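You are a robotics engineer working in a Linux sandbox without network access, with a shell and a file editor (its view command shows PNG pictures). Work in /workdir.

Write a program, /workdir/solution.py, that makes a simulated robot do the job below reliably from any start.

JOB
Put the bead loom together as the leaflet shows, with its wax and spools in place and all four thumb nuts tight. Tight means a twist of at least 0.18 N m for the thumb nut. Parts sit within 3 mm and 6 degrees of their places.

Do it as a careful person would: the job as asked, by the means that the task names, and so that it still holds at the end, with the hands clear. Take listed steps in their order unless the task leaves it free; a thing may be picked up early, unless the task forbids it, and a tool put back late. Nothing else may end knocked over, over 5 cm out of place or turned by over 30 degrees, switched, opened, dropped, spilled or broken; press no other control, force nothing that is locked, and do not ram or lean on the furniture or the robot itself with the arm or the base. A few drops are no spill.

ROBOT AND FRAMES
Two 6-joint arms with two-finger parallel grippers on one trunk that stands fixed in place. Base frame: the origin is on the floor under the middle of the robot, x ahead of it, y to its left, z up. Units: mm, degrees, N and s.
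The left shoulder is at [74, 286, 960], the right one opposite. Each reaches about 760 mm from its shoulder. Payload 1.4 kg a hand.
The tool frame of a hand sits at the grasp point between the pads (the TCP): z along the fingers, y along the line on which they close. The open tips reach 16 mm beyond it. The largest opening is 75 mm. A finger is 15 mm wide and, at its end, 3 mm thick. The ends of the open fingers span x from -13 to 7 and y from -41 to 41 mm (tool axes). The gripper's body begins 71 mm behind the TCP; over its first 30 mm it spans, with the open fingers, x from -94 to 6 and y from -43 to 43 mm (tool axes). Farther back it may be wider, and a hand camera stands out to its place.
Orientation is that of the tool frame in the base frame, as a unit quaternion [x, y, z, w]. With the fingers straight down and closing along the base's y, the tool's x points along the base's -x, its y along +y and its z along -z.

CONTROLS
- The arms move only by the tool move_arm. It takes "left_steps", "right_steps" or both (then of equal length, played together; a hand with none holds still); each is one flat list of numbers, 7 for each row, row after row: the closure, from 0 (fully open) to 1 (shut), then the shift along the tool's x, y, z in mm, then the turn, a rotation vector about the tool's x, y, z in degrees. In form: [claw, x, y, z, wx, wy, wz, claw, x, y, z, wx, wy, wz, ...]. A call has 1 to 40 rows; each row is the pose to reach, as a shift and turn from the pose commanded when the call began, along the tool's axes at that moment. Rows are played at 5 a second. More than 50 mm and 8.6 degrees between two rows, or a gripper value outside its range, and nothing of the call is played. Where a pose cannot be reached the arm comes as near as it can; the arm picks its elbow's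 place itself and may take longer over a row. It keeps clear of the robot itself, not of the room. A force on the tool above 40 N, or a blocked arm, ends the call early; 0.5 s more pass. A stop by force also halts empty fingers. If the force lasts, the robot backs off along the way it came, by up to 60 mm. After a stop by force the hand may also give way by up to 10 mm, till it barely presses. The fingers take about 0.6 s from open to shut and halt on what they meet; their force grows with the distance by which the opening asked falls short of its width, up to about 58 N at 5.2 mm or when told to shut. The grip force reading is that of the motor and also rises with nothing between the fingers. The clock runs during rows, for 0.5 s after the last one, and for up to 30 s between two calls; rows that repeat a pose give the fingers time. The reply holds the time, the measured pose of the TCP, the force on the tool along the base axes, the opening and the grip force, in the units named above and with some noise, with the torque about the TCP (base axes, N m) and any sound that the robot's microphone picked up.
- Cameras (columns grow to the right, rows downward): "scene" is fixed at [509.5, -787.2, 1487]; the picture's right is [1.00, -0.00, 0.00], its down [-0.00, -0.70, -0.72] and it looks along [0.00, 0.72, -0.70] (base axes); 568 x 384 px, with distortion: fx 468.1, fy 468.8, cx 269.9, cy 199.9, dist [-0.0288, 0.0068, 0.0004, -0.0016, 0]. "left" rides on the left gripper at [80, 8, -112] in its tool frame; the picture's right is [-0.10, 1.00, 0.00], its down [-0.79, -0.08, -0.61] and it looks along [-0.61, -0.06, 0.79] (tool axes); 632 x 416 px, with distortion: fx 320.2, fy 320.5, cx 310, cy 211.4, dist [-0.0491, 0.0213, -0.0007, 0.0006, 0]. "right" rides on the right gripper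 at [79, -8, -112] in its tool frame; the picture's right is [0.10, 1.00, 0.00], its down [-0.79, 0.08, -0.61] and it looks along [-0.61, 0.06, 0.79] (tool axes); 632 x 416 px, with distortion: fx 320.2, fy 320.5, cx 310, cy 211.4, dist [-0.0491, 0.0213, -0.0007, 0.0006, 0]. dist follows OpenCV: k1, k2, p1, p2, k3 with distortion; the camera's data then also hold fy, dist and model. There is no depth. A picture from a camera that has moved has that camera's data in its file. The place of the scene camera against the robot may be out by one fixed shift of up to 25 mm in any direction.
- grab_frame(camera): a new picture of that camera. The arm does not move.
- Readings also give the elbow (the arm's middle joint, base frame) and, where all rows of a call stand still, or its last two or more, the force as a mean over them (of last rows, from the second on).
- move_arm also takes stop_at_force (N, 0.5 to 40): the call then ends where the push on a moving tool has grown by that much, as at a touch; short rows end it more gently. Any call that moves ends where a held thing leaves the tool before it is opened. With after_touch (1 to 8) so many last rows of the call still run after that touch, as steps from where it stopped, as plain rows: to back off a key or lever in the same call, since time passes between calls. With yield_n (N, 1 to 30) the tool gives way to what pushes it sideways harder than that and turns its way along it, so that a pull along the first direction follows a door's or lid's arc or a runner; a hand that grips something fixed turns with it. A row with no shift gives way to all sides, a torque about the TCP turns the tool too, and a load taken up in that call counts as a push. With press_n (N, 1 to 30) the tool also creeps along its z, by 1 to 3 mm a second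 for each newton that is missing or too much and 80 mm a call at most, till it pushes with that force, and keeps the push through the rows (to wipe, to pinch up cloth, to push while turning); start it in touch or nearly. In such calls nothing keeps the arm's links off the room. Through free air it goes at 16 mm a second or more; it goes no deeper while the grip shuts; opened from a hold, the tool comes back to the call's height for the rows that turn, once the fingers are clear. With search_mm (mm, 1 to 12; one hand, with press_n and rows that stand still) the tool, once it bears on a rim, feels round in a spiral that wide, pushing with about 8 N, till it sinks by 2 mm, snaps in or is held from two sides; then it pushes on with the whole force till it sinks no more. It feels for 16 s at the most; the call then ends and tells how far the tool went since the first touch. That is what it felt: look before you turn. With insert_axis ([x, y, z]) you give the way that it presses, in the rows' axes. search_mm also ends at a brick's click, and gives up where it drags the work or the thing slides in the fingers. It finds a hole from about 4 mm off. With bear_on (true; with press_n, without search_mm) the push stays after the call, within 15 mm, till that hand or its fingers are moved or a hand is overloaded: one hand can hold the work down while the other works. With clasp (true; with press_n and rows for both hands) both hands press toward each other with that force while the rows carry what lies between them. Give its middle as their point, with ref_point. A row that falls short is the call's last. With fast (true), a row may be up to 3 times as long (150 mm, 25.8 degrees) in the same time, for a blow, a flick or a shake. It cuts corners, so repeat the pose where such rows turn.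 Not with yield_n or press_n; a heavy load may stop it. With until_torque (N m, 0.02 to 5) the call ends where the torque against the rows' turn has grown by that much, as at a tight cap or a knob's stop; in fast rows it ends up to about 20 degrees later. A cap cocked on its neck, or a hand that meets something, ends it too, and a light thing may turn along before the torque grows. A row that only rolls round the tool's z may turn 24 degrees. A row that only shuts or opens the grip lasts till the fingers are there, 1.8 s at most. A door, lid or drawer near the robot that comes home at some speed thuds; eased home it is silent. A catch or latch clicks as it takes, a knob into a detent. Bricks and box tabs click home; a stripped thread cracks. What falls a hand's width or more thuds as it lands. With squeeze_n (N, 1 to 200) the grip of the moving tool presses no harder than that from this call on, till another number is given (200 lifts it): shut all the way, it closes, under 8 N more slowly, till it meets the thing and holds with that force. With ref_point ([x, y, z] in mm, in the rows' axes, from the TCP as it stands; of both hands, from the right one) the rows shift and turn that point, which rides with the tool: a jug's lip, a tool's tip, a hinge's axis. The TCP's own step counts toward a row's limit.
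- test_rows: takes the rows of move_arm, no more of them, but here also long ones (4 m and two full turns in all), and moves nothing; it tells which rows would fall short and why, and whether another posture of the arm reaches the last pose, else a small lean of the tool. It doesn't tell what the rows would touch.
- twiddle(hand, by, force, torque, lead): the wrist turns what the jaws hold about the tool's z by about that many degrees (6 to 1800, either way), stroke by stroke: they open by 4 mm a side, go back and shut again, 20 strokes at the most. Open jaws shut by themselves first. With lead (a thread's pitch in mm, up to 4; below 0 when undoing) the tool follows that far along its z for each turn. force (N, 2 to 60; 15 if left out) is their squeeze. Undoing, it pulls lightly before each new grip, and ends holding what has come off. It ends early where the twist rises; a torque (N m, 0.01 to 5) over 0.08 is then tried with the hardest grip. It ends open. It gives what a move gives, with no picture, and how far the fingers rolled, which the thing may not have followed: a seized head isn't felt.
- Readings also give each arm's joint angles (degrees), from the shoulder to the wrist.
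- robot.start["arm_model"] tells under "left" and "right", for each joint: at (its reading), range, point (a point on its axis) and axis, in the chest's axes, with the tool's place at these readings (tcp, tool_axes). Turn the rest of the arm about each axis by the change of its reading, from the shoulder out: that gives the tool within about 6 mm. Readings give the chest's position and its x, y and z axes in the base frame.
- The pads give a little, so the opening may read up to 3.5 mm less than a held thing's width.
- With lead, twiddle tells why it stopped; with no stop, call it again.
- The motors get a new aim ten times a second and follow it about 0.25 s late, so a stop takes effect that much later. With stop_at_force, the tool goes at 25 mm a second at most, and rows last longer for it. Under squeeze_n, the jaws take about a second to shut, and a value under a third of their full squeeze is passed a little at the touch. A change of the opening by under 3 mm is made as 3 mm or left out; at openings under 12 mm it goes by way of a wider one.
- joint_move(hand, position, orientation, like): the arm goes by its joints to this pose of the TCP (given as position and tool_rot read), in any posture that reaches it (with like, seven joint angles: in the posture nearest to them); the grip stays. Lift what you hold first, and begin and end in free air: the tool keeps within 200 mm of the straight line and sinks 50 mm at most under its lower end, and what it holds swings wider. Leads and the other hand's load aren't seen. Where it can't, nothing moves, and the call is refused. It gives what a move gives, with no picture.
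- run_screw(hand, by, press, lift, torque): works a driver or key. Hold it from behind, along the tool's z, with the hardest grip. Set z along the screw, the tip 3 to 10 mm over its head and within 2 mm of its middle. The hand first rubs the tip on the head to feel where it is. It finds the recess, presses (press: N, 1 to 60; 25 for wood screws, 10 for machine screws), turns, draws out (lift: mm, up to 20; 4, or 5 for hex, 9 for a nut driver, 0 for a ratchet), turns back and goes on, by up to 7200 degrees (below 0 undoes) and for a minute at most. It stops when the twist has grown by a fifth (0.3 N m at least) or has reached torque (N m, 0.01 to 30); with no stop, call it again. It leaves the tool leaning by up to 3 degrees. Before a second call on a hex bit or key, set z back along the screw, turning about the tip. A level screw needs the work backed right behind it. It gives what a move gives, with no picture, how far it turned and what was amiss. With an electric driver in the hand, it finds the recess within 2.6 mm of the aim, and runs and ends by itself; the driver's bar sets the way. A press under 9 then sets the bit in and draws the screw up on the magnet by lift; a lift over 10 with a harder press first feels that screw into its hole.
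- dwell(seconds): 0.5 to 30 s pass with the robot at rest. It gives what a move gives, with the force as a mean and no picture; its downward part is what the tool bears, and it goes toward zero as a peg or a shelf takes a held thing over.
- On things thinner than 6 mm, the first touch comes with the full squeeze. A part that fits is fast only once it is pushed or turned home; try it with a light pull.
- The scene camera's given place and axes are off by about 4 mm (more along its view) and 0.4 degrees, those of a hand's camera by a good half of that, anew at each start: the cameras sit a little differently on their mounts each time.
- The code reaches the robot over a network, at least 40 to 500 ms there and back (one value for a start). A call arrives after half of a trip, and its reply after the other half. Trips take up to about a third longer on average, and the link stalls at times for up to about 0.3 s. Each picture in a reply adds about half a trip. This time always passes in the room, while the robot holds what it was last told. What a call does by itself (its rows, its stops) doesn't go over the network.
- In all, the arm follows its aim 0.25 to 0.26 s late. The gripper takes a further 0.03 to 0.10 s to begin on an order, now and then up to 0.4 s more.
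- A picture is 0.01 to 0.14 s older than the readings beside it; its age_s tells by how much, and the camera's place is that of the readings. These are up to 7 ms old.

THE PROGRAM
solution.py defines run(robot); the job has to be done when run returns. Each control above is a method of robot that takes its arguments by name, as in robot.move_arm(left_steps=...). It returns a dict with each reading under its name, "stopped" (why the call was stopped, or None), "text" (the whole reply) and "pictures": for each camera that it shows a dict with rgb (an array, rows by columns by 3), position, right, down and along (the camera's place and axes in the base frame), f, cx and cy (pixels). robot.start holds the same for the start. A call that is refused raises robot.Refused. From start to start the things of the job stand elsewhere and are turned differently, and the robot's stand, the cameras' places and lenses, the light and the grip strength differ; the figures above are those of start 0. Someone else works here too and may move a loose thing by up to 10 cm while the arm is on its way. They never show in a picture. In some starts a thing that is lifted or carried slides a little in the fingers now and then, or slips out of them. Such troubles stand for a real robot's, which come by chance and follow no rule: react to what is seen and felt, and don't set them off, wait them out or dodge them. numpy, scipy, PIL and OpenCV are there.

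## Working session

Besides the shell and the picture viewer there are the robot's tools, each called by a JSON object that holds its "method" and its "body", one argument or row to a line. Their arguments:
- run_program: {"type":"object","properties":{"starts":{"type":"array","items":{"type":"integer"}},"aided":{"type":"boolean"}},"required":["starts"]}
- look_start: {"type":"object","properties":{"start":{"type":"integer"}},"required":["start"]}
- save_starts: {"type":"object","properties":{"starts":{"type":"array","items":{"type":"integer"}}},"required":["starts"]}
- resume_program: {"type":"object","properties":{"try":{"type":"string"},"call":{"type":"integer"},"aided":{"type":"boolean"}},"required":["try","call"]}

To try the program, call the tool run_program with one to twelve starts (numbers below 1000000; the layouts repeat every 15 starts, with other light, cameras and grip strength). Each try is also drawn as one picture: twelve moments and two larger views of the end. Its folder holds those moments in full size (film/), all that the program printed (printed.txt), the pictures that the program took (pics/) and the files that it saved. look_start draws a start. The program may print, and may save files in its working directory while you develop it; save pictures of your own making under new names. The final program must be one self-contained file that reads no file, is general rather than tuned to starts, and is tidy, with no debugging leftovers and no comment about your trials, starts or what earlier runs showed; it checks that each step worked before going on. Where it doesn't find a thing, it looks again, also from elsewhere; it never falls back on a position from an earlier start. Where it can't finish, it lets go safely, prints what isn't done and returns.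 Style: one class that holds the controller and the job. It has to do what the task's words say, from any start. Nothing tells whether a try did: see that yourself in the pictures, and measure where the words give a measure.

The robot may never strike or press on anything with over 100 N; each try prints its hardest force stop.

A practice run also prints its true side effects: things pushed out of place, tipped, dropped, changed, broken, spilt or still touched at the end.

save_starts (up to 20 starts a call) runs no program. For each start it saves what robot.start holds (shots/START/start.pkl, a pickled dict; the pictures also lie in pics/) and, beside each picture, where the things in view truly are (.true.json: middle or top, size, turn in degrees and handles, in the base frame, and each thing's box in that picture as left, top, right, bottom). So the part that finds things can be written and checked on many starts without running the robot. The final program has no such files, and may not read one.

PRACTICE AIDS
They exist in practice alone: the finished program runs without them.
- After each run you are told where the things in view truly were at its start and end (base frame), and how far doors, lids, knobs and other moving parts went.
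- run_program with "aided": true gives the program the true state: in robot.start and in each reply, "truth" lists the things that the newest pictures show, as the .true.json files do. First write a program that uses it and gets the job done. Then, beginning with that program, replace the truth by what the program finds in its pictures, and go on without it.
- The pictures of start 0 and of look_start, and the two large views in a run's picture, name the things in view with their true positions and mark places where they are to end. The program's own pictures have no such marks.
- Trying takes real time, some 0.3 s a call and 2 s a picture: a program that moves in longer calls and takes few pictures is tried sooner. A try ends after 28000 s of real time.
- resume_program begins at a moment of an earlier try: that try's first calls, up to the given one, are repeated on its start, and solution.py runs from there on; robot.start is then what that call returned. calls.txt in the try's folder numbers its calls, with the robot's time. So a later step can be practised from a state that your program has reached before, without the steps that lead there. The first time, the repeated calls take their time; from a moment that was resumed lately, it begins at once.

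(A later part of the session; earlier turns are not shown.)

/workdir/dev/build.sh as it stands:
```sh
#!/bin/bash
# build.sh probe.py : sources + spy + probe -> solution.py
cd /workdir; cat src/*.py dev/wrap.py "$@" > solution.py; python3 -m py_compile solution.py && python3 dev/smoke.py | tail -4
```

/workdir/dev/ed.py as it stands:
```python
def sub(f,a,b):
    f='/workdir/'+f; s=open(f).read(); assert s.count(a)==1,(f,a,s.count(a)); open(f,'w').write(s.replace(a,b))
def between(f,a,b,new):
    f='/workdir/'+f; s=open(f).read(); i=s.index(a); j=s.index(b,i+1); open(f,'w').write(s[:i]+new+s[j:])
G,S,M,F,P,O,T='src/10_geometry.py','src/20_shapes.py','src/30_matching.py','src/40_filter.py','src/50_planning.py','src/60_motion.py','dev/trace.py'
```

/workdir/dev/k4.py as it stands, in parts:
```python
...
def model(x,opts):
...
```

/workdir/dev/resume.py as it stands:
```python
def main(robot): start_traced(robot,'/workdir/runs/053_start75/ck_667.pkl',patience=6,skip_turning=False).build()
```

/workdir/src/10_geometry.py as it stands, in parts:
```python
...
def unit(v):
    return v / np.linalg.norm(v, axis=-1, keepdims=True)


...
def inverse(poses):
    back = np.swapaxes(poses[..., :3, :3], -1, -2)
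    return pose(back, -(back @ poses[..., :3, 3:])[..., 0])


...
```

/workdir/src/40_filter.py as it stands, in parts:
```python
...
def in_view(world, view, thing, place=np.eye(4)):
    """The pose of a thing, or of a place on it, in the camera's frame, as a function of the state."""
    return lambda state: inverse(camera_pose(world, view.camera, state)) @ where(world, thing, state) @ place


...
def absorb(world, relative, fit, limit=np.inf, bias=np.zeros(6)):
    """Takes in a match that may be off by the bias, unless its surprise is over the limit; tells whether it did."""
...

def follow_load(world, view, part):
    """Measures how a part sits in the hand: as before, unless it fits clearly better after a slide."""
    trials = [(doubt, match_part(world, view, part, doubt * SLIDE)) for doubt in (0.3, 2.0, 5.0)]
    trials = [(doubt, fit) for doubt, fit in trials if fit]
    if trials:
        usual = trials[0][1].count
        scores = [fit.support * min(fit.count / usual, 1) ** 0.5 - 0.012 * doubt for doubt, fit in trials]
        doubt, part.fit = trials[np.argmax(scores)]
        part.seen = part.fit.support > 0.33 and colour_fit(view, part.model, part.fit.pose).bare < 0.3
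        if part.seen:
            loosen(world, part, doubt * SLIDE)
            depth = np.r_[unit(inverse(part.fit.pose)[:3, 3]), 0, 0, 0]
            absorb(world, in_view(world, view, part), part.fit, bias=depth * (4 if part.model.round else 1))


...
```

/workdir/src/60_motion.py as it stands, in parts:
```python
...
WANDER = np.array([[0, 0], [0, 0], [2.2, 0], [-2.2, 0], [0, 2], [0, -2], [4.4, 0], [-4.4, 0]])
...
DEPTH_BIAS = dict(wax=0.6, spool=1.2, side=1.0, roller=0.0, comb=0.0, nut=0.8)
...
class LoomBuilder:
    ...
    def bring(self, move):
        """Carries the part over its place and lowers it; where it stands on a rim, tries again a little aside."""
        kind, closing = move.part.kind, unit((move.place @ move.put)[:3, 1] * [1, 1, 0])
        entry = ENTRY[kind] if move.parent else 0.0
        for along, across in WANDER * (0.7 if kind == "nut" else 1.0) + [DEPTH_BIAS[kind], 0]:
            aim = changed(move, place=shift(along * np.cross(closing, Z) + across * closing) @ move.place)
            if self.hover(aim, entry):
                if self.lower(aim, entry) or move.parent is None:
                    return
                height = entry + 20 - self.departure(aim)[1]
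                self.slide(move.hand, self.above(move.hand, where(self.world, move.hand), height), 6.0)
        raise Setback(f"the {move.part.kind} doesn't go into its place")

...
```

```bash
cd /workdir; cp -r src /tmp/src_bak_c12; cd dev; python3 - <<'E'
from ed import *
sub(F,'''            depth = np.r_[unit(inverse(part.fit.pose)[:3, 3]), 0, 0, 0]
            absorb(world, in_view(world, view, part), part.fit, bias=depth * (4 if part.model.round else 1))
''','''            absorb(world, in_view(world, view, part), part.fit, bias=depth_error(part, slid=doubt > 1))
''')
sub(F,'''def follow_load(world, view, part):''','''def depth_error(part, slid):
    """How far off a held part may look along the line of sight; a nut seen edge on tells next to nothing."""
    sight = unit(inverse(part.fit.pose)[:3, 3])
    edge_on = part.kind == "nut" and sight[2] < 0.75 and not slid
    return np.r_[sight * (12 if edge_on else 4 if part.model.round else 1), 0, 0, 0]


def follow_load(world, view, part):''')
sub(O,'''WANDER * (0.7 if kind == "nut" else 1.0) + [DEPTH_BIAS[kind], 0]''','''(0.7 * WANDER[:6] if kind == "nut" else WANDER) + [DEPTH_BIAS[kind], 0]''')
E
cd ..; echo "def main(robot): start_traced(robot,'/workdir/runs/056_start96/ck_454.pkl',patience=6,skip_turning=True).build()" > dev/resume.py; dev/build.sh dev/trace.py dev/resume.py; cat dev/full.py dev/noturn.py; grep -n "CHECKPOINT\|TAKE nut\|LOWER FAILED" runs/056_start93/trace.txt | tail -22 | cut -c1-110
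```

```text
real time 1 cpu 2
smoke ok
def main(robot): start_traced(robot).build()
def main(robot): start_traced(robot,skip_turning=True).build()
76:[121 229s] CHECKPOINT side
101:[158 299s] CHECKPOINT roller
112:[179 359s] CHECKPOINT roller
129:[203 408s] CHECKPOINT roller
146:[229 453s] CHECKPOINT comb
161:[252 495s] CHECKPOINT comb
177:[275 534s] CHECKPOINT nut
178:[275 534s] TAKE nut right cost 1.2 lean 0 grip [-3.  0. 22.] askew  at [287. -75. 740.] -> seat [ 80. -50.
189:[295 571s] CHECKPOINT nut
215:[383 733s] CHECKPOINT nut
216:[383 733s] TAKE nut left cost 1.1 lean 0 grip [-3.  0. 22.] askew  at [292.  17. 740.] -> seat [-80.  50.]
227:[404 775s] CHECKPOINT nut
258:[494 937s] CHECKPOINT nut
259:[494 937s] TAKE nut left cost 1.1 lean 0 grip [-3.  0. 22.] askew  at [337. -19. 740.] -> seat [-80. -50.]
270:[515 980s] CHECKPOINT nut
301:[609 1142s] CHECKPOINT nut
302:[609 1142s] TAKE nut right cost 2.0 lean 32 grip [-8.  0. 22.] askew  at [374. -57. 740.] -> seat [80. 50.
314:[629 1181s]   LOWER FAILED
325:[641 1201s]   LOWER FAILED
335:[652 1219s]   LOWER FAILED
345:[664 1234s] CHECKPOINT nut
393:[805 1486s] CHECKPOINT nut
```

{"method": "resume_program", "body": {
  "try": "056_start96",
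  "call": 454,
  "aided": true
}}

```text
start 96: the program ran to its end; ended at 1013 s after 145 calls; force stops 0; side effects: none; picture: runs/057_start96/film.png
truly, at the start (base frame, mm): loom bed middle [465.0, 147.0, 784.0], turned 90.0 degrees; thread wax middle [299.0, 181.0, 750.0], turned -136.0 degrees; warp spool middle [443.0, -202.0, 760.0], turned -39.0 degrees; loom side middle [633.0, 282.0, 763.0], turned -104.0 degrees; warp roller middle [477.0, 470.0, 763.0], turned -89.0 degrees; comb bar middle [450.0, -86.0, 749.0], turned -47.0 degrees; warp spool middle [336.0, -8.0, 760.0], turned -2.0 degrees; loom side middle [631.0, -14.0, 763.0], turned -94.0 degrees; warp roller middle [478.0, 410.0, 763.0], turned -89.0 degrees; comb bar middle [545.0, -173.0, 749.0], turned -16.0 degrees; thumb nut middle [264.0, -12.0, 748.0], turned 54.0 degrees; thumb nut middle [305.0, -77.0, 748.0], turned 151.0 degrees; thumb nut middle [299.0, 275.0, 748.0], turned 69.0 degrees; thumb nut middle [412.0, -276.0, 748.0], turned -105.0 degrees; roller rest middle [478.0, 441.0, 753.0], turned -89.0 degrees
truly, at the end (base frame, mm): loom bed middle [465.0, 147.0, 784.0], turned 90.0 degrees; warp spool middle [464.0, 98.0, 778.0], turned 2.0 degrees; loom side middle [416.0, 148.0, 781.0], turned -90.0 degrees; warp roller middle [466.0, 29.0, 789.0], turned -90.0 degrees; comb bar middle [466.0, 227.0, 813.0], turned -90.0 degrees; warp spool middle [466.0, 196.0, 778.0], turned -142.0 degrees; loom side middle [515.0, 147.0, 781.0], turned -90.0 degrees; warp roller middle [466.0, 265.0, 789.0], turned -90.0 degrees; comb bar middle [464.0, 67.0, 813.0], turned -90.0 degrees; thumb nut middle [415.0, 227.0, 830.0], turned 158.0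 degrees; thumb nut middle [515.0, 227.0, 830.0], turned -19.0 degrees; thumb nut middle [515.0, 67.0, 824.0], turned -148.0 degrees; roller rest middle [477.0, 438.0, 753.0], turned -89.0 degrees
[474 817s]   LOWER FAILED
[484 831s]   LOWER FAILED
[494 845s]   LOWER FAILED
The loom is assembled.
real time 284 cpu 28
```

```bash
cd /workdir; sed -n 1,48p runs/057_start96/trace.txt | cut -c1-210
```

```text
RESUMED 454
[454 0s] CHECKPOINT nut
[454 0s] TAKE nut right cost 1.5 lean 20 grip [-6.  0. 23.] askew  at [ 417. -280.  740.] -> seat [ 80. -50.] true ([412.0, -276.0, 748.0], -105.0, 0)
[461 796s]   reached in 2 bed68 nut71 err [ 2.1 -0.2  0.1] elbow 121
[464 799s]     load 0.74/106  in hand [-2.1 -0.4  0.1  0.2  1.3  0. ] rel [345.2  -3.9 -39.6] a2.1 bed 0.70 ([411.0, -276.0, 789.0], -105.0, 1)
[464 799s]   taken, width 25.2 ([411.0, -276.0, 789.0], -105.0, 1)
[466 804s]     load 0.72/106  in hand [-2.1 -0.4  0.1  0.1  1.5  0. ] rel [ 2.4  3.2 34. ] a0.4 bed 0.63 ([420.0, 65.0, 864.0], -63.0, 1)
[468 807s]     load 0.73/106  in hand [-2.1 -0.4  0.1  0.1  1.5  0. ] rel [ 0.4  1.5 18.6] a0.3 bed 0.63 ([418.0, 67.0, 848.0], -63.0, 1)
[469 809s]       down shake 0.0 [ 1.   0.3 11. ] a0.4 F [1.4, 0.2, 0.4] ([417.0, 66.0, 840.0], -63.0, 1)
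[470 810s]       down shake 0.0 [0.1 0.2 6.5] a0.1 F [1.1, 0.6, 6.0] ([417.0, 67.0, 837.0], -63.0, 1)
[471 812s]       down shake 0.0 [0.4 1.  6.7] a0.4 F [0.7, 0.8, 4.5] ([418.0, 68.0, 837.0], -63.0, 2)
[472 814s]       down shake 0.925 [-0.3  0.3  6.9] a0.6 F [-2.7, -2.7, 2.4] ([418.0, 68.0, 837.0], -63.0, 2)
[473 814s]     load 0.74/106  in hand [-2.2 -0.4  0.1  0.   1.6  0. ] rel [0.  1.3 7.2] a0.5 bed 0.61 ([418.0, 68.0, 837.0], -63.0, 2)
[474 817s]       down shake 1.05 [0.1 1.4 7. ] a0.8 F [-0.7, -0.1, 3.0] ([418.0, 68.0, 837.0], -63.0, 2)
[474 817s]   LOWER FAILED
[476 818s]     load 0.71/107  in hand [-2.2 -0.4  0.   0.   1.7  0. ] rel [ 1.8 -1.7 16.9] a0.4 bed 0.60 ([415.0, 66.0, 846.0], -63.0, 1)
[478 822s]     load 0.72/107  in hand [-2.2 -0.4  0.   0.   1.8  0. ] rel [ 1.6 -0.7 15.9] a0.4 bed 0.61 ([416.0, 66.0, 845.0], -63.0, 1)
[479 824s]       down shake 0.0 [-1.4  0.6 11.5] a0.2 F [-1.3, -2.8, -0.6] ([417.0, 68.0, 841.0], -63.0, 2)
[480 825s]       down shake 0.0 [-0.5  0.7  7.2] a0.3 F [0.8, 0.5, 1.3] ([417.0, 68.0, 837.0], -63.0, 2)
[481 826s]       down shake 0.0 [-0.3  0.8  6.9] a0.3 F [1.9, 2.4, 4.3] ([417.0, 68.0, 837.0], -63.0, 2)
[482 828s]       down shake 0.925 [0.2 1.1 7.6] a0.6 F [-3.1, -3.4, -0.1] ([417.0, 68.0, 837.0], -63.0, 2)
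[483 828s]     load 0.74/107  in hand [-2.2 -0.4  0.1  0.1  1.7  0. ] rel [-0.6  0.9  7.3] a0.6 bed 0.60 ([417.0, 68.0, 837.0], -63.0, 2)
[484 831s]       down shake 1.05 [-1.   1.1  7.1] a0.8 F [-0.9, -0.5, 3.3] ([417.0, 68.0, 837.0], -63.0, 2)
[484 831s]   LOWER FAILED
[486 833s]     load 0.73/107  in hand [-2.2 -0.4  0.1  0.   1.7  0. ] rel [ 1.9 -1.4 19.4] a0.1 bed 0.61 ([416.0, 67.0, 849.0], -63.0, 1)
[488 836s]     load 0.73/107  in hand [-2.2 -0.4  0.1  0.   1.7  0. ] rel [-0.1  0.8 17.4] a0.2 bed 0.62 ([418.0, 69.0, 847.0], -63.0, 2)
[489 838s]       down shake 0.0 [ 1.6 -2.   9.6] a0.1 F [-9.2, -10.6, -2.3] ([416.0, 67.0, 840.0], -63.0, 1)
[490 839s]       down shake 0.0 [-0.6  0.3  7.1] a0.3 F [-1.0, -2.0, 0.1] ([418.0, 69.0, 837.0], -63.0, 2)
[491 840s]       down shake 0.0 [-1.1  0.5  6.9] a0.4 F [-1.1, -1.0, 2.1] ([419.0, 70.0, 837.0], -63.0, 2)
[492 842s]       down shake 0.925 [-1.4  1.9  6.7] a0.7 F [-0.4, 0.5, 1.1] ([419.0, 71.0, 837.0], -63.0, 2)
[493 842s]     load 0.74/107  in hand [-2.3 -0.4  0.1  0.1  1.7  0. ] rel [-2.   1.8  7.3] a0.6 bed 0.61 ([419.0, 71.0, 837.0], -63.0, 2)
[494 845s]       down shake 1.05 [-2.   1.9  7.5] a1.3 F [7.1, 6.3, 1.4] ([419.0, 71.0, 837.0], -63.0, 2)
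[494 845s]   LOWER FAILED
[496 847s]     load 0.73/107  in hand [-2.3 -0.4  0.1  0.1  1.8 -0. ] rel [-2.1  2.  20.3] a0.6 bed 0.61 ([417.0, 69.0, 850.0], -63.0, 2)
[498 850s]     load 0.71/107  in hand [-2.3 -0.4  0.1  0.1  1.9 -0. ] rel [ 1.7  0.2 17.5] a0.1 bed 0.61 ([416.0, 65.0, 847.0], -63.0, 1)
[499 852s]       down shake 0.0 [-0.8 -0.1 14. ] a0.3 F [-0.8, -1.0, 0.2] ([416.0, 67.0, 844.0], -63.0, 2)
[500 853s]       down shake 0.0 [-0.2  0.3  9.4] a0.2 F [-4.5, -4.2, -0.7] ([416.0, 67.0, 839.0], -63.0, 2)
[501 854s]       down shake 0.0 [-0.8  0.8  6.5] a0.4 F [-0.3, 0.4, 0.7] ([416.0, 68.0, 836.0], -63.0, 2)
[502 855s]       down shake 0.0 [-1.   0.3  6.1] a0.4 F [0.1, 0.3, 1.4] ([416.0, 68.0, 836.0], -63.0, 2)
[503 857s]       down shake 0.925 [0.7 0.1 1.5] a0.3 F [5.6, 5.4, 1.2] ([415.0, 67.0, 830.0], -63.0, 0)
[504 857s]     load 0.75/106  in hand [-2.9 -0.5  0.3  0.   3.4  0. ] rel [ 0.1 -1.   1.4] a1.4 bed 0.59 ([415.0, 67.0, 830.0], -63.0, 0)
[505 859s]       down shake 0.0 [-0.5 -0.5  1.4] a0.3 F [4.1, 2.8, 3.2] ([415.0, 67.0, 830.0], -63.0, 0)
[506 861s]       down shake 0.925 [ 0.1 -0.1  1.1] a0.3 F [0.5, 0.5, 1.9] ([415.0, 67.0, 830.0], -63.0, 0)
[507 861s]     load 0.73/102  in hand [-3.1 -0.5  0.5 -0.   4.4  0. ] rel [-0.1 -0.7  1.3] a0.6 bed 0.57 ([415.0, 67.0, 830.0], -63.0, 0)
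[510 865s]   seat nut True 0.68/143 [ 0.8 -1.6  1.7] a1.6
[510 865s]   released bed63 res76 nut68 ([415.0, 67.0, 830.0], -63.0, 0) bed [([465.0, 147.0, 784.0], 90.0, 0)]
[510 865s] CHECKPOINT nut
[510 865s] TIGHTEN ([415.0, 67.0, 830.0], -63.0, 0)
```

```bash
cd /workdir; cat src/*.py > solution.py; python3 dev/lint.py; python3 -m py_compile solution.py && echo ok; sed -n 1,60p solution.py
```

```text
unused top ['run']
unused local build_shapes {'points'}
unused __init__
no docstring ['other_hand', 'unit', 'pose', 'shift', 'turn', 'inverse', 'standing', 'heading', 'wrap', 'box_corners', 'box_edges', 'unmasked', 'in_sight', 'own_colour', 'loosen', 'cells', 'part_points', 'free_seats', 'run', '__init__', 'grip', 'held', 'park', 'make_way_for', 'glance', 'departure', 'build']
long 0 of 2334
ok
"""Assembles the bead loom: wax, spools, sides, rollers, comb bars and thumb nuts, in the leaflet's order.

Every picture is matched against edge models of the parts. One Kalman filter takes from these
matches both the places of the parts and the errors of the arms' readings, so the hands can be
steered in the frame of the table. Units are mm, degrees, N and N m; poses are 4 x 4 matrices.
"""
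from contextlib import suppress
from itertools import permutations, product
from types import SimpleNamespace as Record

import cv2
import numpy as np
from scipy.spatial import KDTree
from scipy.spatial.transform import Rotation

X, Y, Z = np.eye(3)
HANDS = ("left", "right")
TABLE = 740.0
FULL_OPENING, SHUT = 75.0, 8.0

# The loom, in the frame of its bed (origin in the middle of the underside).
BED_TOP, STUD_TOP, STUD_X, STUD_Y, PEG_X, PEG_TOP, RING_TOP = 18.0, 88.0, 80.0, 50.0, 49.0, 39.0, 24.0
SIDE_HEIGHT, NOTCH_X, NOTCH_FLOOR, AXLE_RADIUS = 46.0, 118.0, 26.0, 4.5
COMB_HEIGHT, NUT_HEIGHT, NUT_TRAVEL, NUT_PITCH = 12.0, 16.6, 6.0, 1.0
REST_AXLE_HEIGHT, REST_AXLE_X = 22.6, 30.0
LEAFLET_SLOPE = 60.0

# A finger in the tool frame, by level: z, x of its back edge, thickness. Its front edge is straight.
FINGER = np.array([[16.0, -10.0, 3.0], [-4.0, -24.0, 7.5], [-20.0, -38.0, 13.5],
                   [-42.0, -62.0, 23.5], [-58.0, -94.0, 31.0], [-72.0, -94.0, 31.0]])
FINGER_FRONT = 6.5


def changed(record, **fields):
    """A copy of a record with some other fields."""
    return Record(**{**vars(record), **fields})


def other_hand(hand):
    return HANDS[1 - HANDS.index(hand)]


# ---------------------------------------------------------------------------------------- poses

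def unit(v):
    return v / np.linalg.norm(v, axis=-1, keepdims=True)


def pose(rotation, position):
    rotation, position = np.asarray(rotation, float), np.asarray(position, float)
    out = np.zeros(np.broadcast_shapes(rotation.shape[:-2], position.shape[:-1]) + (4, 4))
    out[..., :3, :3], out[..., :3, 3], out[..., 3, 3] = rotation, position, 1.0
    return out


def shift(vector):
    return pose(np.eye(3), vector)


def turn(axis, degrees):
```

```bash
cd /workdir; grep -n "def build_shapes" -A62 src/20_shapes.py | grep -n "points"
```

```text
51:148-    for points in (leaflet.inside, leaflet.around, leaflet.corners, *leaflet.hulls):
52:149-        points += sheet.mean(axis=0)
```

{"method": "run_program", "body": {
  "starts": [120,121,122,123,124,125,126,127,128,129,130,131]
}}

```text
start 120: the program ran to its end; ended at 1596 s after 801 calls; force stops 0; side effects: none; picture: runs/058_start120/film.png
truly, at the start (base frame, mm): loom bed middle [443.0, -31.0, 784.0], turned -47.0 degrees; thread wax middle [547.0, -338.0, 750.0], turned -150.0 degrees; warp spool middle [621.0, -196.0, 760.0], turned -11.0 degrees; loom side middle [507.0, 104.0, 763.0], turned 126.0 degrees; warp roller middle [222.0, 193.0, 763.0], turned -70.0 degrees; comb bar middle [729.0, -364.0, 749.0], turned -179.0 degrees; warp spool middle [603.0, -286.0, 760.0], turned -105.0 degrees; loom side middle [540.0, 189.0, 763.0], turned -46.0 degrees; warp roller middle [243.0, 136.0, 763.0], turned -70.0 degrees; comb bar middle [671.0, -89.0, 749.0], turned -132.0 degrees; thumb nut middle [299.0, -42.0, 748.0], turned -47.0 degrees; thumb nut middle [310.0, -118.0, 748.0], turned 111.0 degrees; thumb nut middle [448.0, -235.0, 748.0], turned 70.0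 degrees; thumb nut middle [760.0, -183.0, 748.0], turned -40.0 degrees; roller rest middle [232.0, 165.0, 753.0], turned -70.0 degrees
truly, at the end (base frame, mm): loom bed middle [443.0, -31.0, 784.0], turned -47.0 degrees; thread wax middle [443.0, -30.0, 768.0], turned -114.0 degrees; warp spool middle [476.0, -67.0, 778.0], turned 15.0 degrees; loom side middle [407.0, -65.0, 781.0], turned 133.0 degrees; warp roller middle [363.0, 54.0, 789.0], turned -47.0 degrees; comb bar middle [390.0, 28.0, 813.0], turned -47.0 degrees; warp spool middle [410.0, 5.0, 778.0], turned -68.0 degrees; loom side middle [481.0, 3.0, 781.0], turned -47.0 degrees; warp roller middle [524.0, -117.0, 789.0], turned -47.0 degrees; comb bar middle [499.0, -89.0, 813.0], turned -47.0 degrees; thumb nut middle [425.0, 62.0, 824.0], turned 105.0 degrees; thumb nut middle [352.0, -6.0, 824.0], turned -70.0 degrees; thumb nut middle [461.0, -123.0, 824.0], turned 45.0 degrees; thumb nut middle [535.0, -55.0, 824.0], turned -17.0 degrees; sealed bead pot middle [389.0, 615.0, 779.0], turned -45.0 degrees; sealed bead pot middle [460.0, 559.0, 779.0], turned -45.0 degrees
The loom is assembled.

start 121: the program ran to its end; ended at 1686 s after 777 calls; force stops 0; side effects: none; picture: runs/058_start121/film.png
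truly, at the start (base frame, mm): loom bed middle [460.0, 240.0, 784.0], turned -90.0 degrees; thread wax middle [546.0, 45.0, 750.0], turned -18.0 degrees; warp spool middle [334.0, 98.0, 760.0], turned -72.0 degrees; loom side middle [652.0, 281.0, 763.0], turned 102.0 degrees; warp roller middle [379.0, 563.0, 763.0], turned -78.0 degrees; comb bar middle [425.0, -4.0, 749.0], turned 158.0 degrees; warp spool middle [397.0, -113.0, 760.0], turned -139.0 degrees; loom side middle [620.0, -57.0, 763.0], turned 91.0 degrees; warp roller middle [391.0, 504.0, 763.0], turned -78.0 degrees; comb bar middle [468.0, -208.0, 749.0], turned 103.0 degrees; thumb nut middle [313.0, 378.0, 748.0], turned 86.0 degrees; thumb nut middle [300.0, 285.0, 748.0], turned -147.0 degrees; thumb nut middle [317.0, 232.0, 748.0], turned -59.0 degrees; thumb nut middle [308.0, -18.0, 748.0], turned -84.0 degrees; roller rest middle [385.0, 534.0, 753.0], turned -78.0 degrees
truly, at the end (base frame, mm): loom bed middle [460.0, 241.0, 784.0], turned -90.0 degrees; warp spool middle [461.0, 290.0, 778.0], turned 164.0 degrees; loom side middle [511.0, 240.0, 781.0], turned 90.0 degrees; warp roller middle [460.0, 123.0, 789.0], turned -91.0 degrees; comb bar middle [460.0, 321.0, 813.0], turned -90.0 degrees; warp spool middle [460.0, 192.0, 778.0], turned -110.0 degrees; loom side middle [410.0, 242.0, 781.0], turned 90.0 degrees; warp roller middle [462.0, 359.0, 789.0], turned -90.0 degrees; comb bar middle [460.0, 161.0, 813.0], turned 90.0 degrees; thumb nut middle [510.0, 320.0, 824.0], turned -79.0 degrees; thumb nut middle [409.0, 161.0, 824.0], turned -51.0 degrees; thumb nut middle [509.0, 160.0, 824.0], turned -136.0 degrees; thumb nut middle [410.0, 321.0, 824.0], turned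 95.0 degrees; roller rest middle [385.0, 531.0, 753.0], turned -78.0 degrees
The loom is assembled.

start 122: the program ran to its end; ended at 1587 s after 792 calls; force stops 0; side effects: none; picture: runs/058_start122/film.png
truly, at the start (base frame, mm): loom bed middle [453.0, -17.0, 784.0], turned -41.0 degrees; thread wax middle [652.0, -390.0, 750.0], turned 45.0 degrees; warp spool middle [653.0, -100.0, 760.0], turned -63.0 degrees; loom side middle [560.0, 146.0, 763.0], turned 139.0 degrees; warp roller middle [266.0, 208.0, 763.0], turned -39.0 degrees; comb bar middle [706.0, -283.0, 749.0], turned -24.0 degrees; warp spool middle [571.0, -332.0, 760.0], turned 131.0 degrees; loom side middle [620.0, 7.0, 763.0], turned -44.0 degrees; warp roller middle [313.0, 170.0, 763.0], turned -39.0 degrees; comb bar middle [675.0, -222.0, 749.0], turned -45.0 degrees; thumb nut middle [515.0, -228.0, 748.0], turned 165.0 degrees; thumb nut middle [563.0, -256.0, 748.0], turned -68.0 degrees; thumb nut middle [471.0, 146.0, 748.0], turned 71.0 degrees; thumb nut middle [634.0, -342.0, 748.0], turned 143.0 degrees; roller rest middle [289.0, 189.0, 753.0], turned -39.0 degrees; leaflet middle [629.0, 297.0, 873.0], turned -43.0 degrees
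truly, at the end (base frame, mm): loom bed middle [453.0, -18.0, 784.0], turned -42.0 degrees; thread wax middle [453.0, -17.0, 768.0], turned 91.0 degrees; warp spool middle [489.0, -50.0, 778.0], turned -69.0 degrees; loom side middle [419.0, -55.0, 781.0], turned 138.0 degrees; warp roller middle [365.0, 61.0, 789.0], turned -42.0 degrees; comb bar middle [512.0, -71.0, 813.0], turned -42.0 degrees; warp spool middle [416.0, 15.0, 778.0], turned 174.0 degrees; loom side middle [486.0, 19.0, 781.0], turned -42.0 degrees; warp roller middle [540.0, -97.0, 789.0], turned -42.0 degrees; comb bar middle [394.0, 36.0, 813.0], turned -42.0 degrees; thumb nut middle [360.0, -1.0, 824.0], turned -3.0 degrees; thumb nut middle [478.0, -109.0, 824.0], turned 83.0 degrees; thumb nut middle [427.0, 73.0, 824.0], turned -148.0 degrees; thumb nut middle [545.0, -34.0, 824.0], turned 149.0 degrees; sealed bead pot middle [389.0, 615.0, 779.0], turned -45.0 degrees; sealed bead pot middle [459.0, 559.0, 779.0], turned -45.0 degrees
Setback: the arm was stopped.
The loom is assembled.

start 123: the program ran to its end; ended at 1389 s after 788 calls; force stops 0; side effects: none; picture: runs/058_start123/film.png
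truly, at the start (base frame, mm): loom bed middle [462.0, 23.0, 784.0], turned 132.0 degrees; thread wax middle [494.0, -273.0, 750.0], turned -11.0 degrees; warp spool middle [313.0, -128.0, 760.0], turned 122.0 degrees; loom side middle [444.0, 218.0, 763.0], turned 144.0 degrees; warp roller middle [207.0, 233.0, 763.0], turned -57.0 degrees; comb bar middle [593.0, -210.0, 749.0], turned -35.0 degrees; warp spool middle [720.0, -207.0, 760.0], turned 71.0 degrees; loom side middle [660.0, -16.0, 763.0], turned -44.0 degrees; warp roller middle [240.0, 183.0, 763.0], turned -57.0 degrees; comb bar middle [651.0, -415.0, 749.0], turned -120.0 degrees; thumb nut middle [293.0, 16.0, 748.0], turned 124.0 degrees; thumb nut middle [287.0, -76.0, 748.0], turned 44.0 degrees; thumb nut middle [337.0, -21.0, 748.0], turned 59.0 degrees; thumb nut middle [373.0, -59.0, 748.0], turned 96.0 degrees; roller rest middle [223.0, 209.0, 753.0], turned -57.0 degrees
truly, at the end (base frame, mm): loom bed middle [462.0, 25.0, 784.0], turned 132.0 degrees; thread wax middle [462.0, 25.0, 768.0], turned 26.0 degrees; warp spool middle [429.0, 62.0, 778.0], turned 145.0 degrees; loom side middle [426.0, -9.0, 781.0], turned 132.0 degrees; warp roller middle [541.0, -63.0, 789.0], turned -48.0 degrees; comb bar middle [515.0, -36.0, 813.0], turned -48.0 degrees; warp spool middle [495.0, -12.0, 778.0], turned 71.0 degrees; loom side middle [500.0, 58.0, 781.0], turned -48.0 degrees; warp roller middle [384.0, 112.0, 789.0], turned -48.0 degrees; comb bar middle [410.0, 85.0, 813.0], turned -48.0 degrees; thumb nut middle [446.0, 118.0, 824.0], turned 72.0 degrees; thumb nut middle [478.0, -68.0, 824.0], turned 55.0 degrees; thumb nut middle [372.0, 51.0, 824.0], turned -153.0 degrees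; thumb nut middle [552.0, -2.0, 824.0], turned 43.0 degrees; sealed bead pot middle [353.0, 651.0, 779.0], turned -45.0 degrees; sealed bead pot middle [424.0, 594.0, 779.0], turned -45.0 degrees
The loom is assembled.

start 124: the program ran to its end; ended at 1434 s after 719 calls; force stops 0; side effects: none; picture: runs/058_start124/film.png
truly, at the start (base frame, mm): loom bed middle [404.0, -9.0, 784.0], turned 128.0 degrees; thread wax middle [570.0, -300.0, 750.0], turned 127.0 degrees; warp spool middle [615.0, -386.0, 760.0], turned -62.0 degrees; loom side middle [410.0, 271.0, 763.0], turned 125.0 degrees; warp roller middle [242.0, 235.0, 763.0], turned -37.0 degrees; comb bar middle [614.0, -227.0, 749.0], turned -153.0 degrees; warp spool middle [520.0, -247.0, 760.0], turned -127.0 degrees; loom side middle [664.0, -8.0, 763.0], turned -48.0 degrees; warp roller middle [290.0, 199.0, 763.0], turned -37.0 degrees; comb bar middle [657.0, -134.0, 749.0], turned 49.0 degrees; thumb nut middle [406.0, -214.0, 748.0], turned -85.0 degrees; thumb nut middle [292.0, -82.0, 748.0], turned -37.0 degrees; thumb nut middle [508.0, 108.0, 748.0], turned 175.0 degrees; thumb nut middle [679.0, -303.0, 748.0], turned -132.0 degrees; roller rest middle [265.0, 217.0, 753.0], turned -37.0 degrees
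truly, at the end (base frame, mm): loom bed middle [405.0, -9.0, 784.0], turned 128.0 degrees; warp spool middle [374.0, 29.0, 778.0], turned -5.0 degrees; loom side middle [366.0, -40.0, 781.0], turned 128.0 degrees; warp roller middle [333.0, 83.0, 789.0], turned -52.0 degrees; comb bar middle [453.0, -72.0, 813.0], turned -52.0 degrees; loom side middle [445.0, 22.0, 781.0], turned -52.0 degrees; warp roller middle [479.0, -102.0, 789.0], turned 128.0 degrees; comb bar middle [356.0, 54.0, 813.0], turned 128.0 degrees; thumb nut middle [316.0, 23.0, 824.0], turned 82.0 degrees; thumb nut middle [415.0, -103.0, 824.0], turned -52.0 degrees; thumb nut middle [395.0, 85.0, 824.0], turned 134.0 degrees; sealed bead pot middle [353.0, 651.0, 779.0], turned -45.0 degrees; sealed bead pot middle [424.0, 594.0, 779.0], turned -45.0 degrees; roller rest middle [265.0, 218.0, 753.0], turned -37.0 degrees
The loom is assembled.

start 125: the program ran to its end; ended at 1177 s after 711 calls; force stops 0; side effects: none; picture: runs/058_start125/film.png
truly, at the start (base frame, mm): loom bed middle [470.0, -134.0, 784.0], turned -102.0 degrees; thread wax middle [608.0, -461.0, 750.0], turned -80.0 degrees; warp spool middle [348.0, -485.0, 760.0], turned 162.0 degrees; loom side middle [617.0, -28.0, 763.0], turned -87.0 degrees; warp roller middle [469.0, 175.0, 763.0], turned -87.0 degrees; comb bar middle [401.0, -360.0, 749.0], turned 109.0 degrees; warp spool middle [534.0, -550.0, 760.0], turned 95.0 degrees; loom side middle [655.0, -377.0, 763.0], turned 16.0 degrees; warp roller middle [472.0, 115.0, 763.0], turned -87.0 degrees; comb bar middle [425.0, -574.0, 749.0], turned -85.0 degrees; thumb nut middle [299.0, -40.0, 748.0], turned 18.0 degrees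; thumb nut middle [308.0, -311.0, 748.0], turned -92.0 degrees; thumb nut middle [328.0, -423.0, 748.0], turned 82.0 degrees; thumb nut middle [316.0, -134.0, 748.0], turned 73.0 degrees; roller rest middle [470.0, 146.0, 753.0], turned -87.0 degrees
truly, at the end (base frame, mm): loom bed middle [470.0, -133.0, 784.0], turned -102.0 degrees; thread wax middle [470.0, -133.0, 768.0], turned -38.0 degrees; warp spool middle [460.0, -181.0, 778.0], turned -144.0 degrees; loom side middle [422.0, -123.0, 781.0], turned -102.0 degrees; warp roller middle [494.0, -17.0, 789.0], turned -102.0 degrees; warp spool middle [480.0, -85.0, 778.0], turned 150.0 degrees; loom side middle [520.0, -143.0, 781.0], turned 78.0 degrees; warp roller middle [447.0, -249.0, 789.0], turned -102.0 degrees; comb bar middle [487.0, -54.0, 813.0], turned -102.0 degrees; thumb nut middle [535.0, -65.0, 824.0], turned -66.0 degrees; thumb nut middle [503.0, -221.0, 824.0], turned -108.0 degrees; thumb nut middle [437.0, -45.0, 824.0], turned 62.0 degrees; roller rest middle [470.0, 142.0, 753.0], turned -87.0 degrees
The loom is assembled.

start 126: the program ran to its end; ended at 1540 s after 787 calls; force stops 0; side effects: none; picture: runs/058_start126/film.png
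truly, at the start (base frame, mm): loom bed middle [465.0, 147.0, 784.0], turned 90.0 degrees; thread wax middle [299.0, 181.0, 750.0], turned -136.0 degrees; warp spool middle [443.0, -202.0, 760.0], turned -39.0 degrees; loom side middle [633.0, 282.0, 763.0], turned -104.0 degrees; warp roller middle [477.0, 470.0, 763.0], turned -89.0 degrees; comb bar middle [450.0, -86.0, 749.0], turned -47.0 degrees; warp spool middle [336.0, -8.0, 760.0], turned -2.0 degrees; loom side middle [631.0, -14.0, 763.0], turned -94.0 degrees; warp roller middle [478.0, 410.0, 763.0], turned -89.0 degrees; comb bar middle [545.0, -173.0, 749.0], turned -16.0 degrees; thumb nut middle [264.0, -12.0, 748.0], turned 54.0 degrees; thumb nut middle [305.0, -77.0, 748.0], turned 151.0 degrees; thumb nut middle [299.0, 275.0, 748.0], turned 69.0 degrees; thumb nut middle [412.0, -276.0, 748.0], turned -105.0 degrees; roller rest middle [478.0, 441.0, 753.0], turned -89.0 degrees
truly, at the end (base frame, mm): loom bed middle [465.0, 147.0, 784.0], turned 90.0 degrees; thread wax middle [466.0, 148.0, 768.0], turned -9.0 degrees; warp spool middle [465.0, 98.0, 778.0], turned 2.0 degrees; loom side middle [516.0, 147.0, 781.0], turned 90.0 degrees; warp roller middle [464.0, 30.0, 789.0], turned -90.0 degrees; comb bar middle [466.0, 227.0, 813.0], turned -90.0 degrees; warp spool middle [466.0, 196.0, 778.0], turned -142.0 degrees; loom side middle [416.0, 148.0, 781.0], turned -90.0 degrees; warp roller middle [467.0, 265.0, 789.0], turned -91.0 degrees; comb bar middle [464.0, 66.0, 813.0], turned -90.0 degrees; thumb nut middle [516.0, 227.0, 824.0], turned 0.0 degrees; thumb nut middle [416.0, 228.0, 824.0], turned -22.0 degrees; thumb nut middle [515.0, 67.0, 824.0], turned -151.0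 degrees; thumb nut middle [415.0, 68.0, 824.0], turned -99.0 degrees; roller rest middle [477.0, 439.0, 753.0], turned -89.0 degrees
The loom is assembled.

start 127: the program ran to its end; ended at 1188 s after 736 calls; force stops 0; side effects: none; picture: runs/058_start127/film.png
truly, at the start (base frame, mm): loom bed middle [454.0, 33.0, 784.0], turned 100.0 degrees; thread wax middle [411.0, -185.0, 750.0], turned 174.0 degrees; warp spool middle [314.0, -256.0, 760.0], turned -179.0 degrees; loom side middle [642.0, 334.0, 763.0], turned -90.0 degrees; warp roller middle [387.0, 318.0, 763.0], turned -95.0 degrees; comb bar middle [564.0, -342.0, 749.0], turned -87.0 degrees; warp spool middle [317.0, -130.0, 760.0], turned 138.0 degrees; loom side middle [598.0, -15.0, 763.0], turned 84.0 degrees; warp roller middle [382.0, 258.0, 763.0], turned -95.0 degrees; comb bar middle [612.0, -242.0, 749.0], turned 50.0 degrees; thumb nut middle [320.0, 88.0, 748.0], turned 180.0 degrees; thumb nut middle [540.0, 326.0, 748.0], turned -146.0 degrees; thumb nut middle [390.0, -248.0, 748.0], turned -107.0 degrees; thumb nut middle [661.0, -105.0, 748.0], turned 55.0 degrees; roller rest middle [385.0, 288.0, 753.0], turned -95.0 degrees
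truly, at the end (base frame, mm): loom bed middle [454.0, 33.0, 784.0], turned 100.0 degrees; thread wax middle [454.0, 32.0, 768.0], turned -169.0 degrees; warp spool middle [463.0, -15.0, 778.0], turned -89.0 degrees; loom side middle [504.0, 42.0, 781.0], turned 100.0 degrees; warp roller middle [476.0, -83.0, 789.0], turned -80.0 degrees; comb bar middle [468.0, -45.0, 813.0], turned -80.0 degrees; warp spool middle [446.0, 81.0, 778.0], turned -26.0 degrees; loom side middle [405.0, 24.0, 781.0], turned 100.0 degrees; warp roller middle [434.0, 149.0, 789.0], turned -80.0 degrees; comb bar middle [440.0, 113.0, 813.0], turned 100.0 degrees; thumb nut middle [390.0, 103.0, 824.0], turned 145.0 degrees; thumb nut middle [489.0, 121.0, 824.0], turned 166.0 degrees; thumb nut middle [419.0, -55.0, 824.0], turned 76.0 degrees; thumb nut middle [517.0, -37.0, 824.0], turned 90.0 degrees; roller rest middle [384.0, 288.0, 753.0], turned -95.0 degrees
The loom is assembled.

start 128: the program ran to its end; ended at 1677 s after 857 calls; force stops 0; side effects: none; picture: runs/058_start128/film.png
truly, at the start (base frame, mm): loom bed middle [460.0, 140.0, 784.0], turned -90.0 degrees; thread wax middle [377.0, -82.0, 750.0], turned -137.0 degrees; warp spool middle [301.0, -131.0, 760.0], turned 90.0 degrees; loom side middle [653.0, 301.0, 763.0], turned -98.0 degrees; warp roller middle [424.0, 475.0, 763.0], turned -87.0 degrees; comb bar middle [501.0, -78.0, 749.0], turned 90.0 degrees; warp spool middle [403.0, -272.0, 760.0], turned -92.0 degrees; loom side middle [648.0, -28.0, 763.0], turned -77.0 degrees; warp roller middle [428.0, 415.0, 763.0], turned -87.0 degrees; comb bar middle [500.0, -163.0, 749.0], turned -109.0 degrees; thumb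 nut middle [537.0, 344.0, 748.0], turned 90.0 degrees; thumb nut middle [353.0, 169.0, 748.0], turned -51.0 degrees; thumb nut middle [313.0, -2.0, 748.0], turned -114.0 degrees; thumb nut middle [350.0, 53.0, 748.0], turned -33.0 degrees; roller rest middle [426.0, 445.0, 753.0], turned -87.0 degrees
truly, at the end (base frame, mm): loom bed middle [461.0, 140.0, 784.0], turned -90.0 degrees; thread wax middle [461.0, 141.0, 768.0], turned -134.0 degrees; warp spool middle [462.0, 189.0, 778.0], turned 141.0 degrees; loom side middle [511.0, 139.0, 781.0], turned 89.0 degrees; warp roller middle [463.0, 258.0, 789.0], turned -90.0 degrees; comb bar middle [462.0, 219.0, 813.0], turned 90.0 degrees; warp spool middle [461.0, 91.0, 778.0], turned 10.0 degrees; loom side middle [411.0, 140.0, 781.0], turned -90.0 degrees; warp roller middle [460.0, 21.0, 789.0], turned -90.0 degrees; comb bar middle [460.0, 59.0, 813.0], turned -91.0 degrees; thumb nut middle [411.0, 60.0, 824.0], turned 32.0 degrees; thumb nut middle [511.0, 60.0, 824.0], turned -97.0 degrees; thumb nut middle [412.0, 220.0, 824.0], turned -123.0 degrees; thumb nut middle [512.0, 220.0, 824.0], turned 168.0 degrees; roller rest middle [424.0, 442.0, 753.0], turned -87.0 degrees
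Setback: the spool stands elsewhere.
Setback: the arm was stopped.
Setback: the arm was stopped.
The loom is assembled.

start 129: the program ran to its end; ended at 1357 s after 697 calls; force stops 0; side effects: none; picture: runs/058_start129/film.png
truly, at the start (base frame, mm): loom bed middle [397.0, 186.0, 784.0], turned -93.0 degrees; thread wax middle [264.0, -126.0, 750.0], turned 19.0 degrees; warp spool middle [283.0, 192.0, 760.0], turned -179.0 degrees; loom side middle [576.0, 355.0, 763.0], turned -79.0 degrees; warp roller middle [341.0, 501.0, 763.0], turned -72.0 degrees; comb bar middle [514.0, -153.0, 749.0], turned -12.0 degrees; warp spool middle [439.0, -8.0, 760.0], turned 177.0 degrees; loom side middle [589.0, -3.0, 763.0], turned -79.0 degrees; warp roller middle [360.0, 444.0, 763.0], turned -72.0 degrees; comb bar middle [444.0, -254.0, 749.0], turned -92.0 degrees; thumb nut middle [575.0, 173.0, 748.0], turned -129.0 degrees; thumb nut middle [275.0, 124.0, 748.0], turned -49.0 degrees; thumb nut middle [330.0, -91.0, 748.0], turned -174.0 degrees; thumb nut middle [316.0, -25.0, 748.0], turned -126.0 degrees; roller rest middle [350.0, 473.0, 753.0], turned -72.0 degrees
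truly, at the end (base frame, mm): loom bed middle [398.0, 186.0, 784.0], turned -93.0 degrees; thread wax middle [398.0, 187.0, 768.0], turned 4.0 degrees; warp spool middle [400.0, 235.0, 778.0], turned 162.0 degrees; loom side middle [348.0, 189.0, 781.0], turned 87.0 degrees; warp spool middle [395.0, 138.0, 778.0], turned 169.0 degrees; loom side middle [449.0, 184.0, 781.0], turned -93.0 degrees; warp roller middle [393.0, 68.0, 789.0], turned -93.0 degrees; comb bar middle [394.0, 107.0, 813.0], turned -92.0 degrees; thumb nut middle [344.0, 109.0, 824.0], turned -23.0 degrees; thumb nut middle [444.0, 104.0, 824.0], turned -94.0 degrees; roller rest middle [351.0, 471.0, 753.0], turned -72.0 degrees
Setback: the arm was stopped on its way.
Setback: the arm was stopped.
The loom is assembled.

start 130: the program ran to its end; ended at 1605 s after 745 calls; force stops 0; side effects: none; picture: runs/058_start130/film.png
truly, at the start (base frame, mm): loom bed middle [423.0, 48.0, 784.0], turned -46.0 degrees; thread wax middle [468.0, -243.0, 750.0], turned 130.0 degrees; warp spool middle [482.0, -170.0, 760.0], turned 139.0 degrees; loom side middle [373.0, 300.0, 763.0], turned -60.0 degrees; warp roller middle [206.0, 214.0, 763.0], turned -53.0 degrees; comb bar middle [638.0, -69.0, 749.0], turned 27.0 degrees; warp spool middle [530.0, -261.0, 760.0], turned -78.0 degrees; loom side middle [620.0, 71.0, 763.0], turned 139.0 degrees; warp roller middle [243.0, 167.0, 763.0], turned -53.0 degrees; comb bar middle [599.0, -357.0, 749.0], turned -77.0 degrees; thumb nut middle [388.0, -68.0, 748.0], turned 41.0 degrees; thumb nut middle [264.0, -7.0, 748.0], turned 65.0 degrees; thumb nut middle [316.0, -100.0, 748.0], turned 18.0 degrees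; thumb nut middle [582.0, -155.0, 748.0], turned 14.0 degrees; roller rest middle [224.0, 191.0, 753.0], turned -53.0 degrees
truly, at the end (base frame, mm): loom bed middle [422.0, 49.0, 784.0], turned -47.0 degrees; thread wax middle [422.0, 50.0, 768.0], turned 167.0 degrees; warp spool middle [456.0, 14.0, 778.0], turned 178.0 degrees; loom side middle [386.0, 16.0, 781.0], turned -47.0 degrees; warp roller middle [343.0, 137.0, 789.0], turned -47.0 degrees; comb bar middle [368.0, 109.0, 813.0], turned 133.0 degrees; warp spool middle [389.0, 85.0, 778.0], turned -42.0 degrees; loom side middle [459.0, 84.0, 781.0], turned 133.0 degrees; warp roller middle [502.0, -37.0, 789.0], turned -47.0 degrees; comb bar middle [477.0, -8.0, 813.0], turned -47.0 degrees; thumb nut middle [331.0, 74.0, 824.0], turned 42.0 degrees; thumb nut middle [404.0, 142.0, 824.0], turned -178.0 degrees; thumb nut middle [440.0, -43.0, 824.0], turned 19.0 degrees; thumb nut middle [513.0, 25.0, 824.0], turned 10.0 degrees; sealed bead pot middle [389.0, 629.0, 779.0], turned -45.0 degrees; sealed bead pot middle [318.0, 686.0, 779.0], turned -45.0 degrees
The loom is assembled.

start 131: the program ran to its end; ended at 1379 s after 771 calls; force stops 0; side effects: none; picture: runs/058_start131/film.png
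truly, at the start (base frame, mm): loom bed middle [410.0, -10.0, 784.0], turned -90.0 degrees; thread wax middle [255.0, -15.0, 750.0], turned -139.0 degrees; warp spool middle [359.0, -344.0, 760.0], turned 79.0 degrees; loom side middle [579.0, 248.0, 763.0], turned 59.0 degrees; warp roller middle [330.0, 322.0, 763.0], turned -81.0 degrees; comb bar middle [357.0, -438.0, 749.0], turned -139.0 degrees; warp spool middle [246.0, -249.0, 760.0], turned 147.0 degrees; loom side middle [527.0, -259.0, 763.0], turned -97.0 degrees; warp roller middle [339.0, 263.0, 763.0], turned -81.0 degrees; comb bar middle [624.0, -253.0, 749.0], turned -164.0 degrees; thumb nut middle [267.0, -141.0, 748.0], turned -174.0 degrees; thumb nut middle [250.0, -194.0, 748.0], turned 87.0 degrees; thumb nut middle [429.0, -208.0, 748.0], turned 37.0 degrees; thumb nut middle [345.0, -235.0, 748.0], turned 144.0 degrees; roller rest middle [334.0, 293.0, 753.0], turned -81.0 degrees
truly, at the end (base frame, mm): loom bed middle [409.0, -10.0, 784.0], turned -90.0 degrees; thread wax middle [409.0, -11.0, 768.0], turned -2.0 degrees; warp spool middle [409.0, -58.0, 778.0], turned 142.0 degrees; loom side middle [459.0, -10.0, 781.0], turned -90.0 degrees; warp roller middle [410.0, 109.0, 789.0], turned -90.0 degrees; comb bar middle [410.0, 70.0, 813.0], turned 90.0 degrees; warp spool middle [409.0, 39.0, 778.0], turned -15.0 degrees; loom side middle [360.0, -10.0, 781.0], turned -90.0 degrees; warp roller middle [411.0, -127.0, 789.0], turned -90.0 degrees; comb bar middle [410.0, -89.0, 813.0], turned -89.0 degrees; thumb nut middle [459.0, 70.0, 824.0], turned -146.0 degrees; thumb nut middle [359.0, 70.0, 824.0], turned -92.0 degrees; thumb nut middle [360.0, -90.0, 824.0],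 turned -171.0 degrees; thumb nut middle [460.0, -90.0, 824.0], turned 176.0 degrees; roller rest middle [334.0, 293.0, 753.0], turned -81.0 degrees
Setback: the arm was stopped on its way.
Setback: the arm was stopped.
The loom is assembled.
```

```bash
cd /workdir; cp solution.py /tmp/solution_058.py; ls runs/058_start129 runs/058_start129/film; ls runs/058_start129/pics | tail -4; sed -n '690,700p' runs/058_start129/calls.txt | cut -c1-260; for s in 122 128 129 131; do echo $s; grep -n -i "left the\|slip\|stopped" runs/058_start$s/calls.txt | cut -c1-200 | head -8; done
```

```text
runs/058_start129:
calls.txt
film
film.png
pics
printed.txt
solution.py

runs/058_start129/film:
00_0s.png
01_46s.png
02_87s.png
03_147s.png
04_209s.png
05_325s.png
06_457s.png
07_666s.png
08_781s.png
09_962s.png
10_1127s.png
11_1357s.png
746_left.json
746_left.png
751_left.json
751_left.png
690 1341.2 s grab_frame
691 1343.2 s move_arm
692 1344.7 s move_arm
693 1347.0 s move_arm
694 1348.9 s move_arm
695 1350.4 s move_arm
696 1353.3 s move_arm
697 1356.7 s move_arm
122
128
129
131
```

View /workdir/runs/058_start129/film.png

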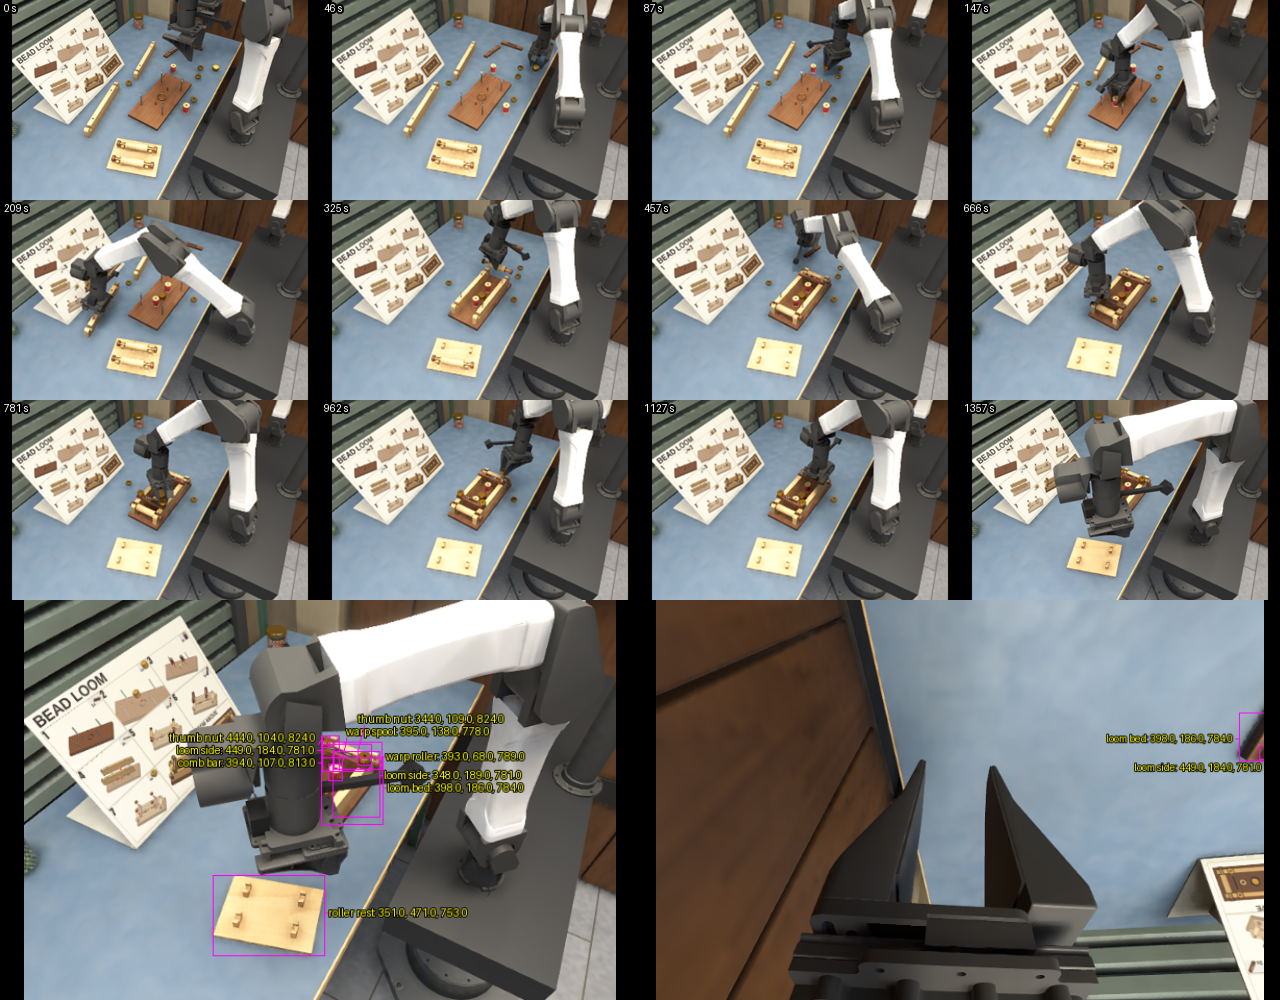

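```bash
cd /workdir; cat > dev/last.py <<'E'
import sys,glob,cv2,numpy as np,os
rows=[]
for r in sys.argv[1:]:
    fs=sorted(glob.glob(f'runs/{r}/pics/*.png'),key=lambda f:int(os.path.basename(f).split('_')[0]))
    film=sorted(glob.glob(f'runs/{r}/film/*.png'))
    ims=[cv2.resize(cv2.imread(f),(480,320)) for f in (film[-2],film[-1],fs[-1])]
    cv2.putText(ims[0],r,(5,20),0,.6,(0,255,255),2); rows.append(np.hstack(ims)); print(r,len(fs),fs[-1])
cv2.imwrite('v/a.png',np.vstack(rows))
E
python3 dev/last.py 058_start121 058_start124 058_start125 058_start129
```

```text
058_start121 190 runs/058_start121/pics/834_left.png
058_start124 163 runs/058_start124/pics/773_right.png
058_start125 148 runs/058_start125/pics/761_right.png
058_start129 155 runs/058_start129/pics/751_left.png
```

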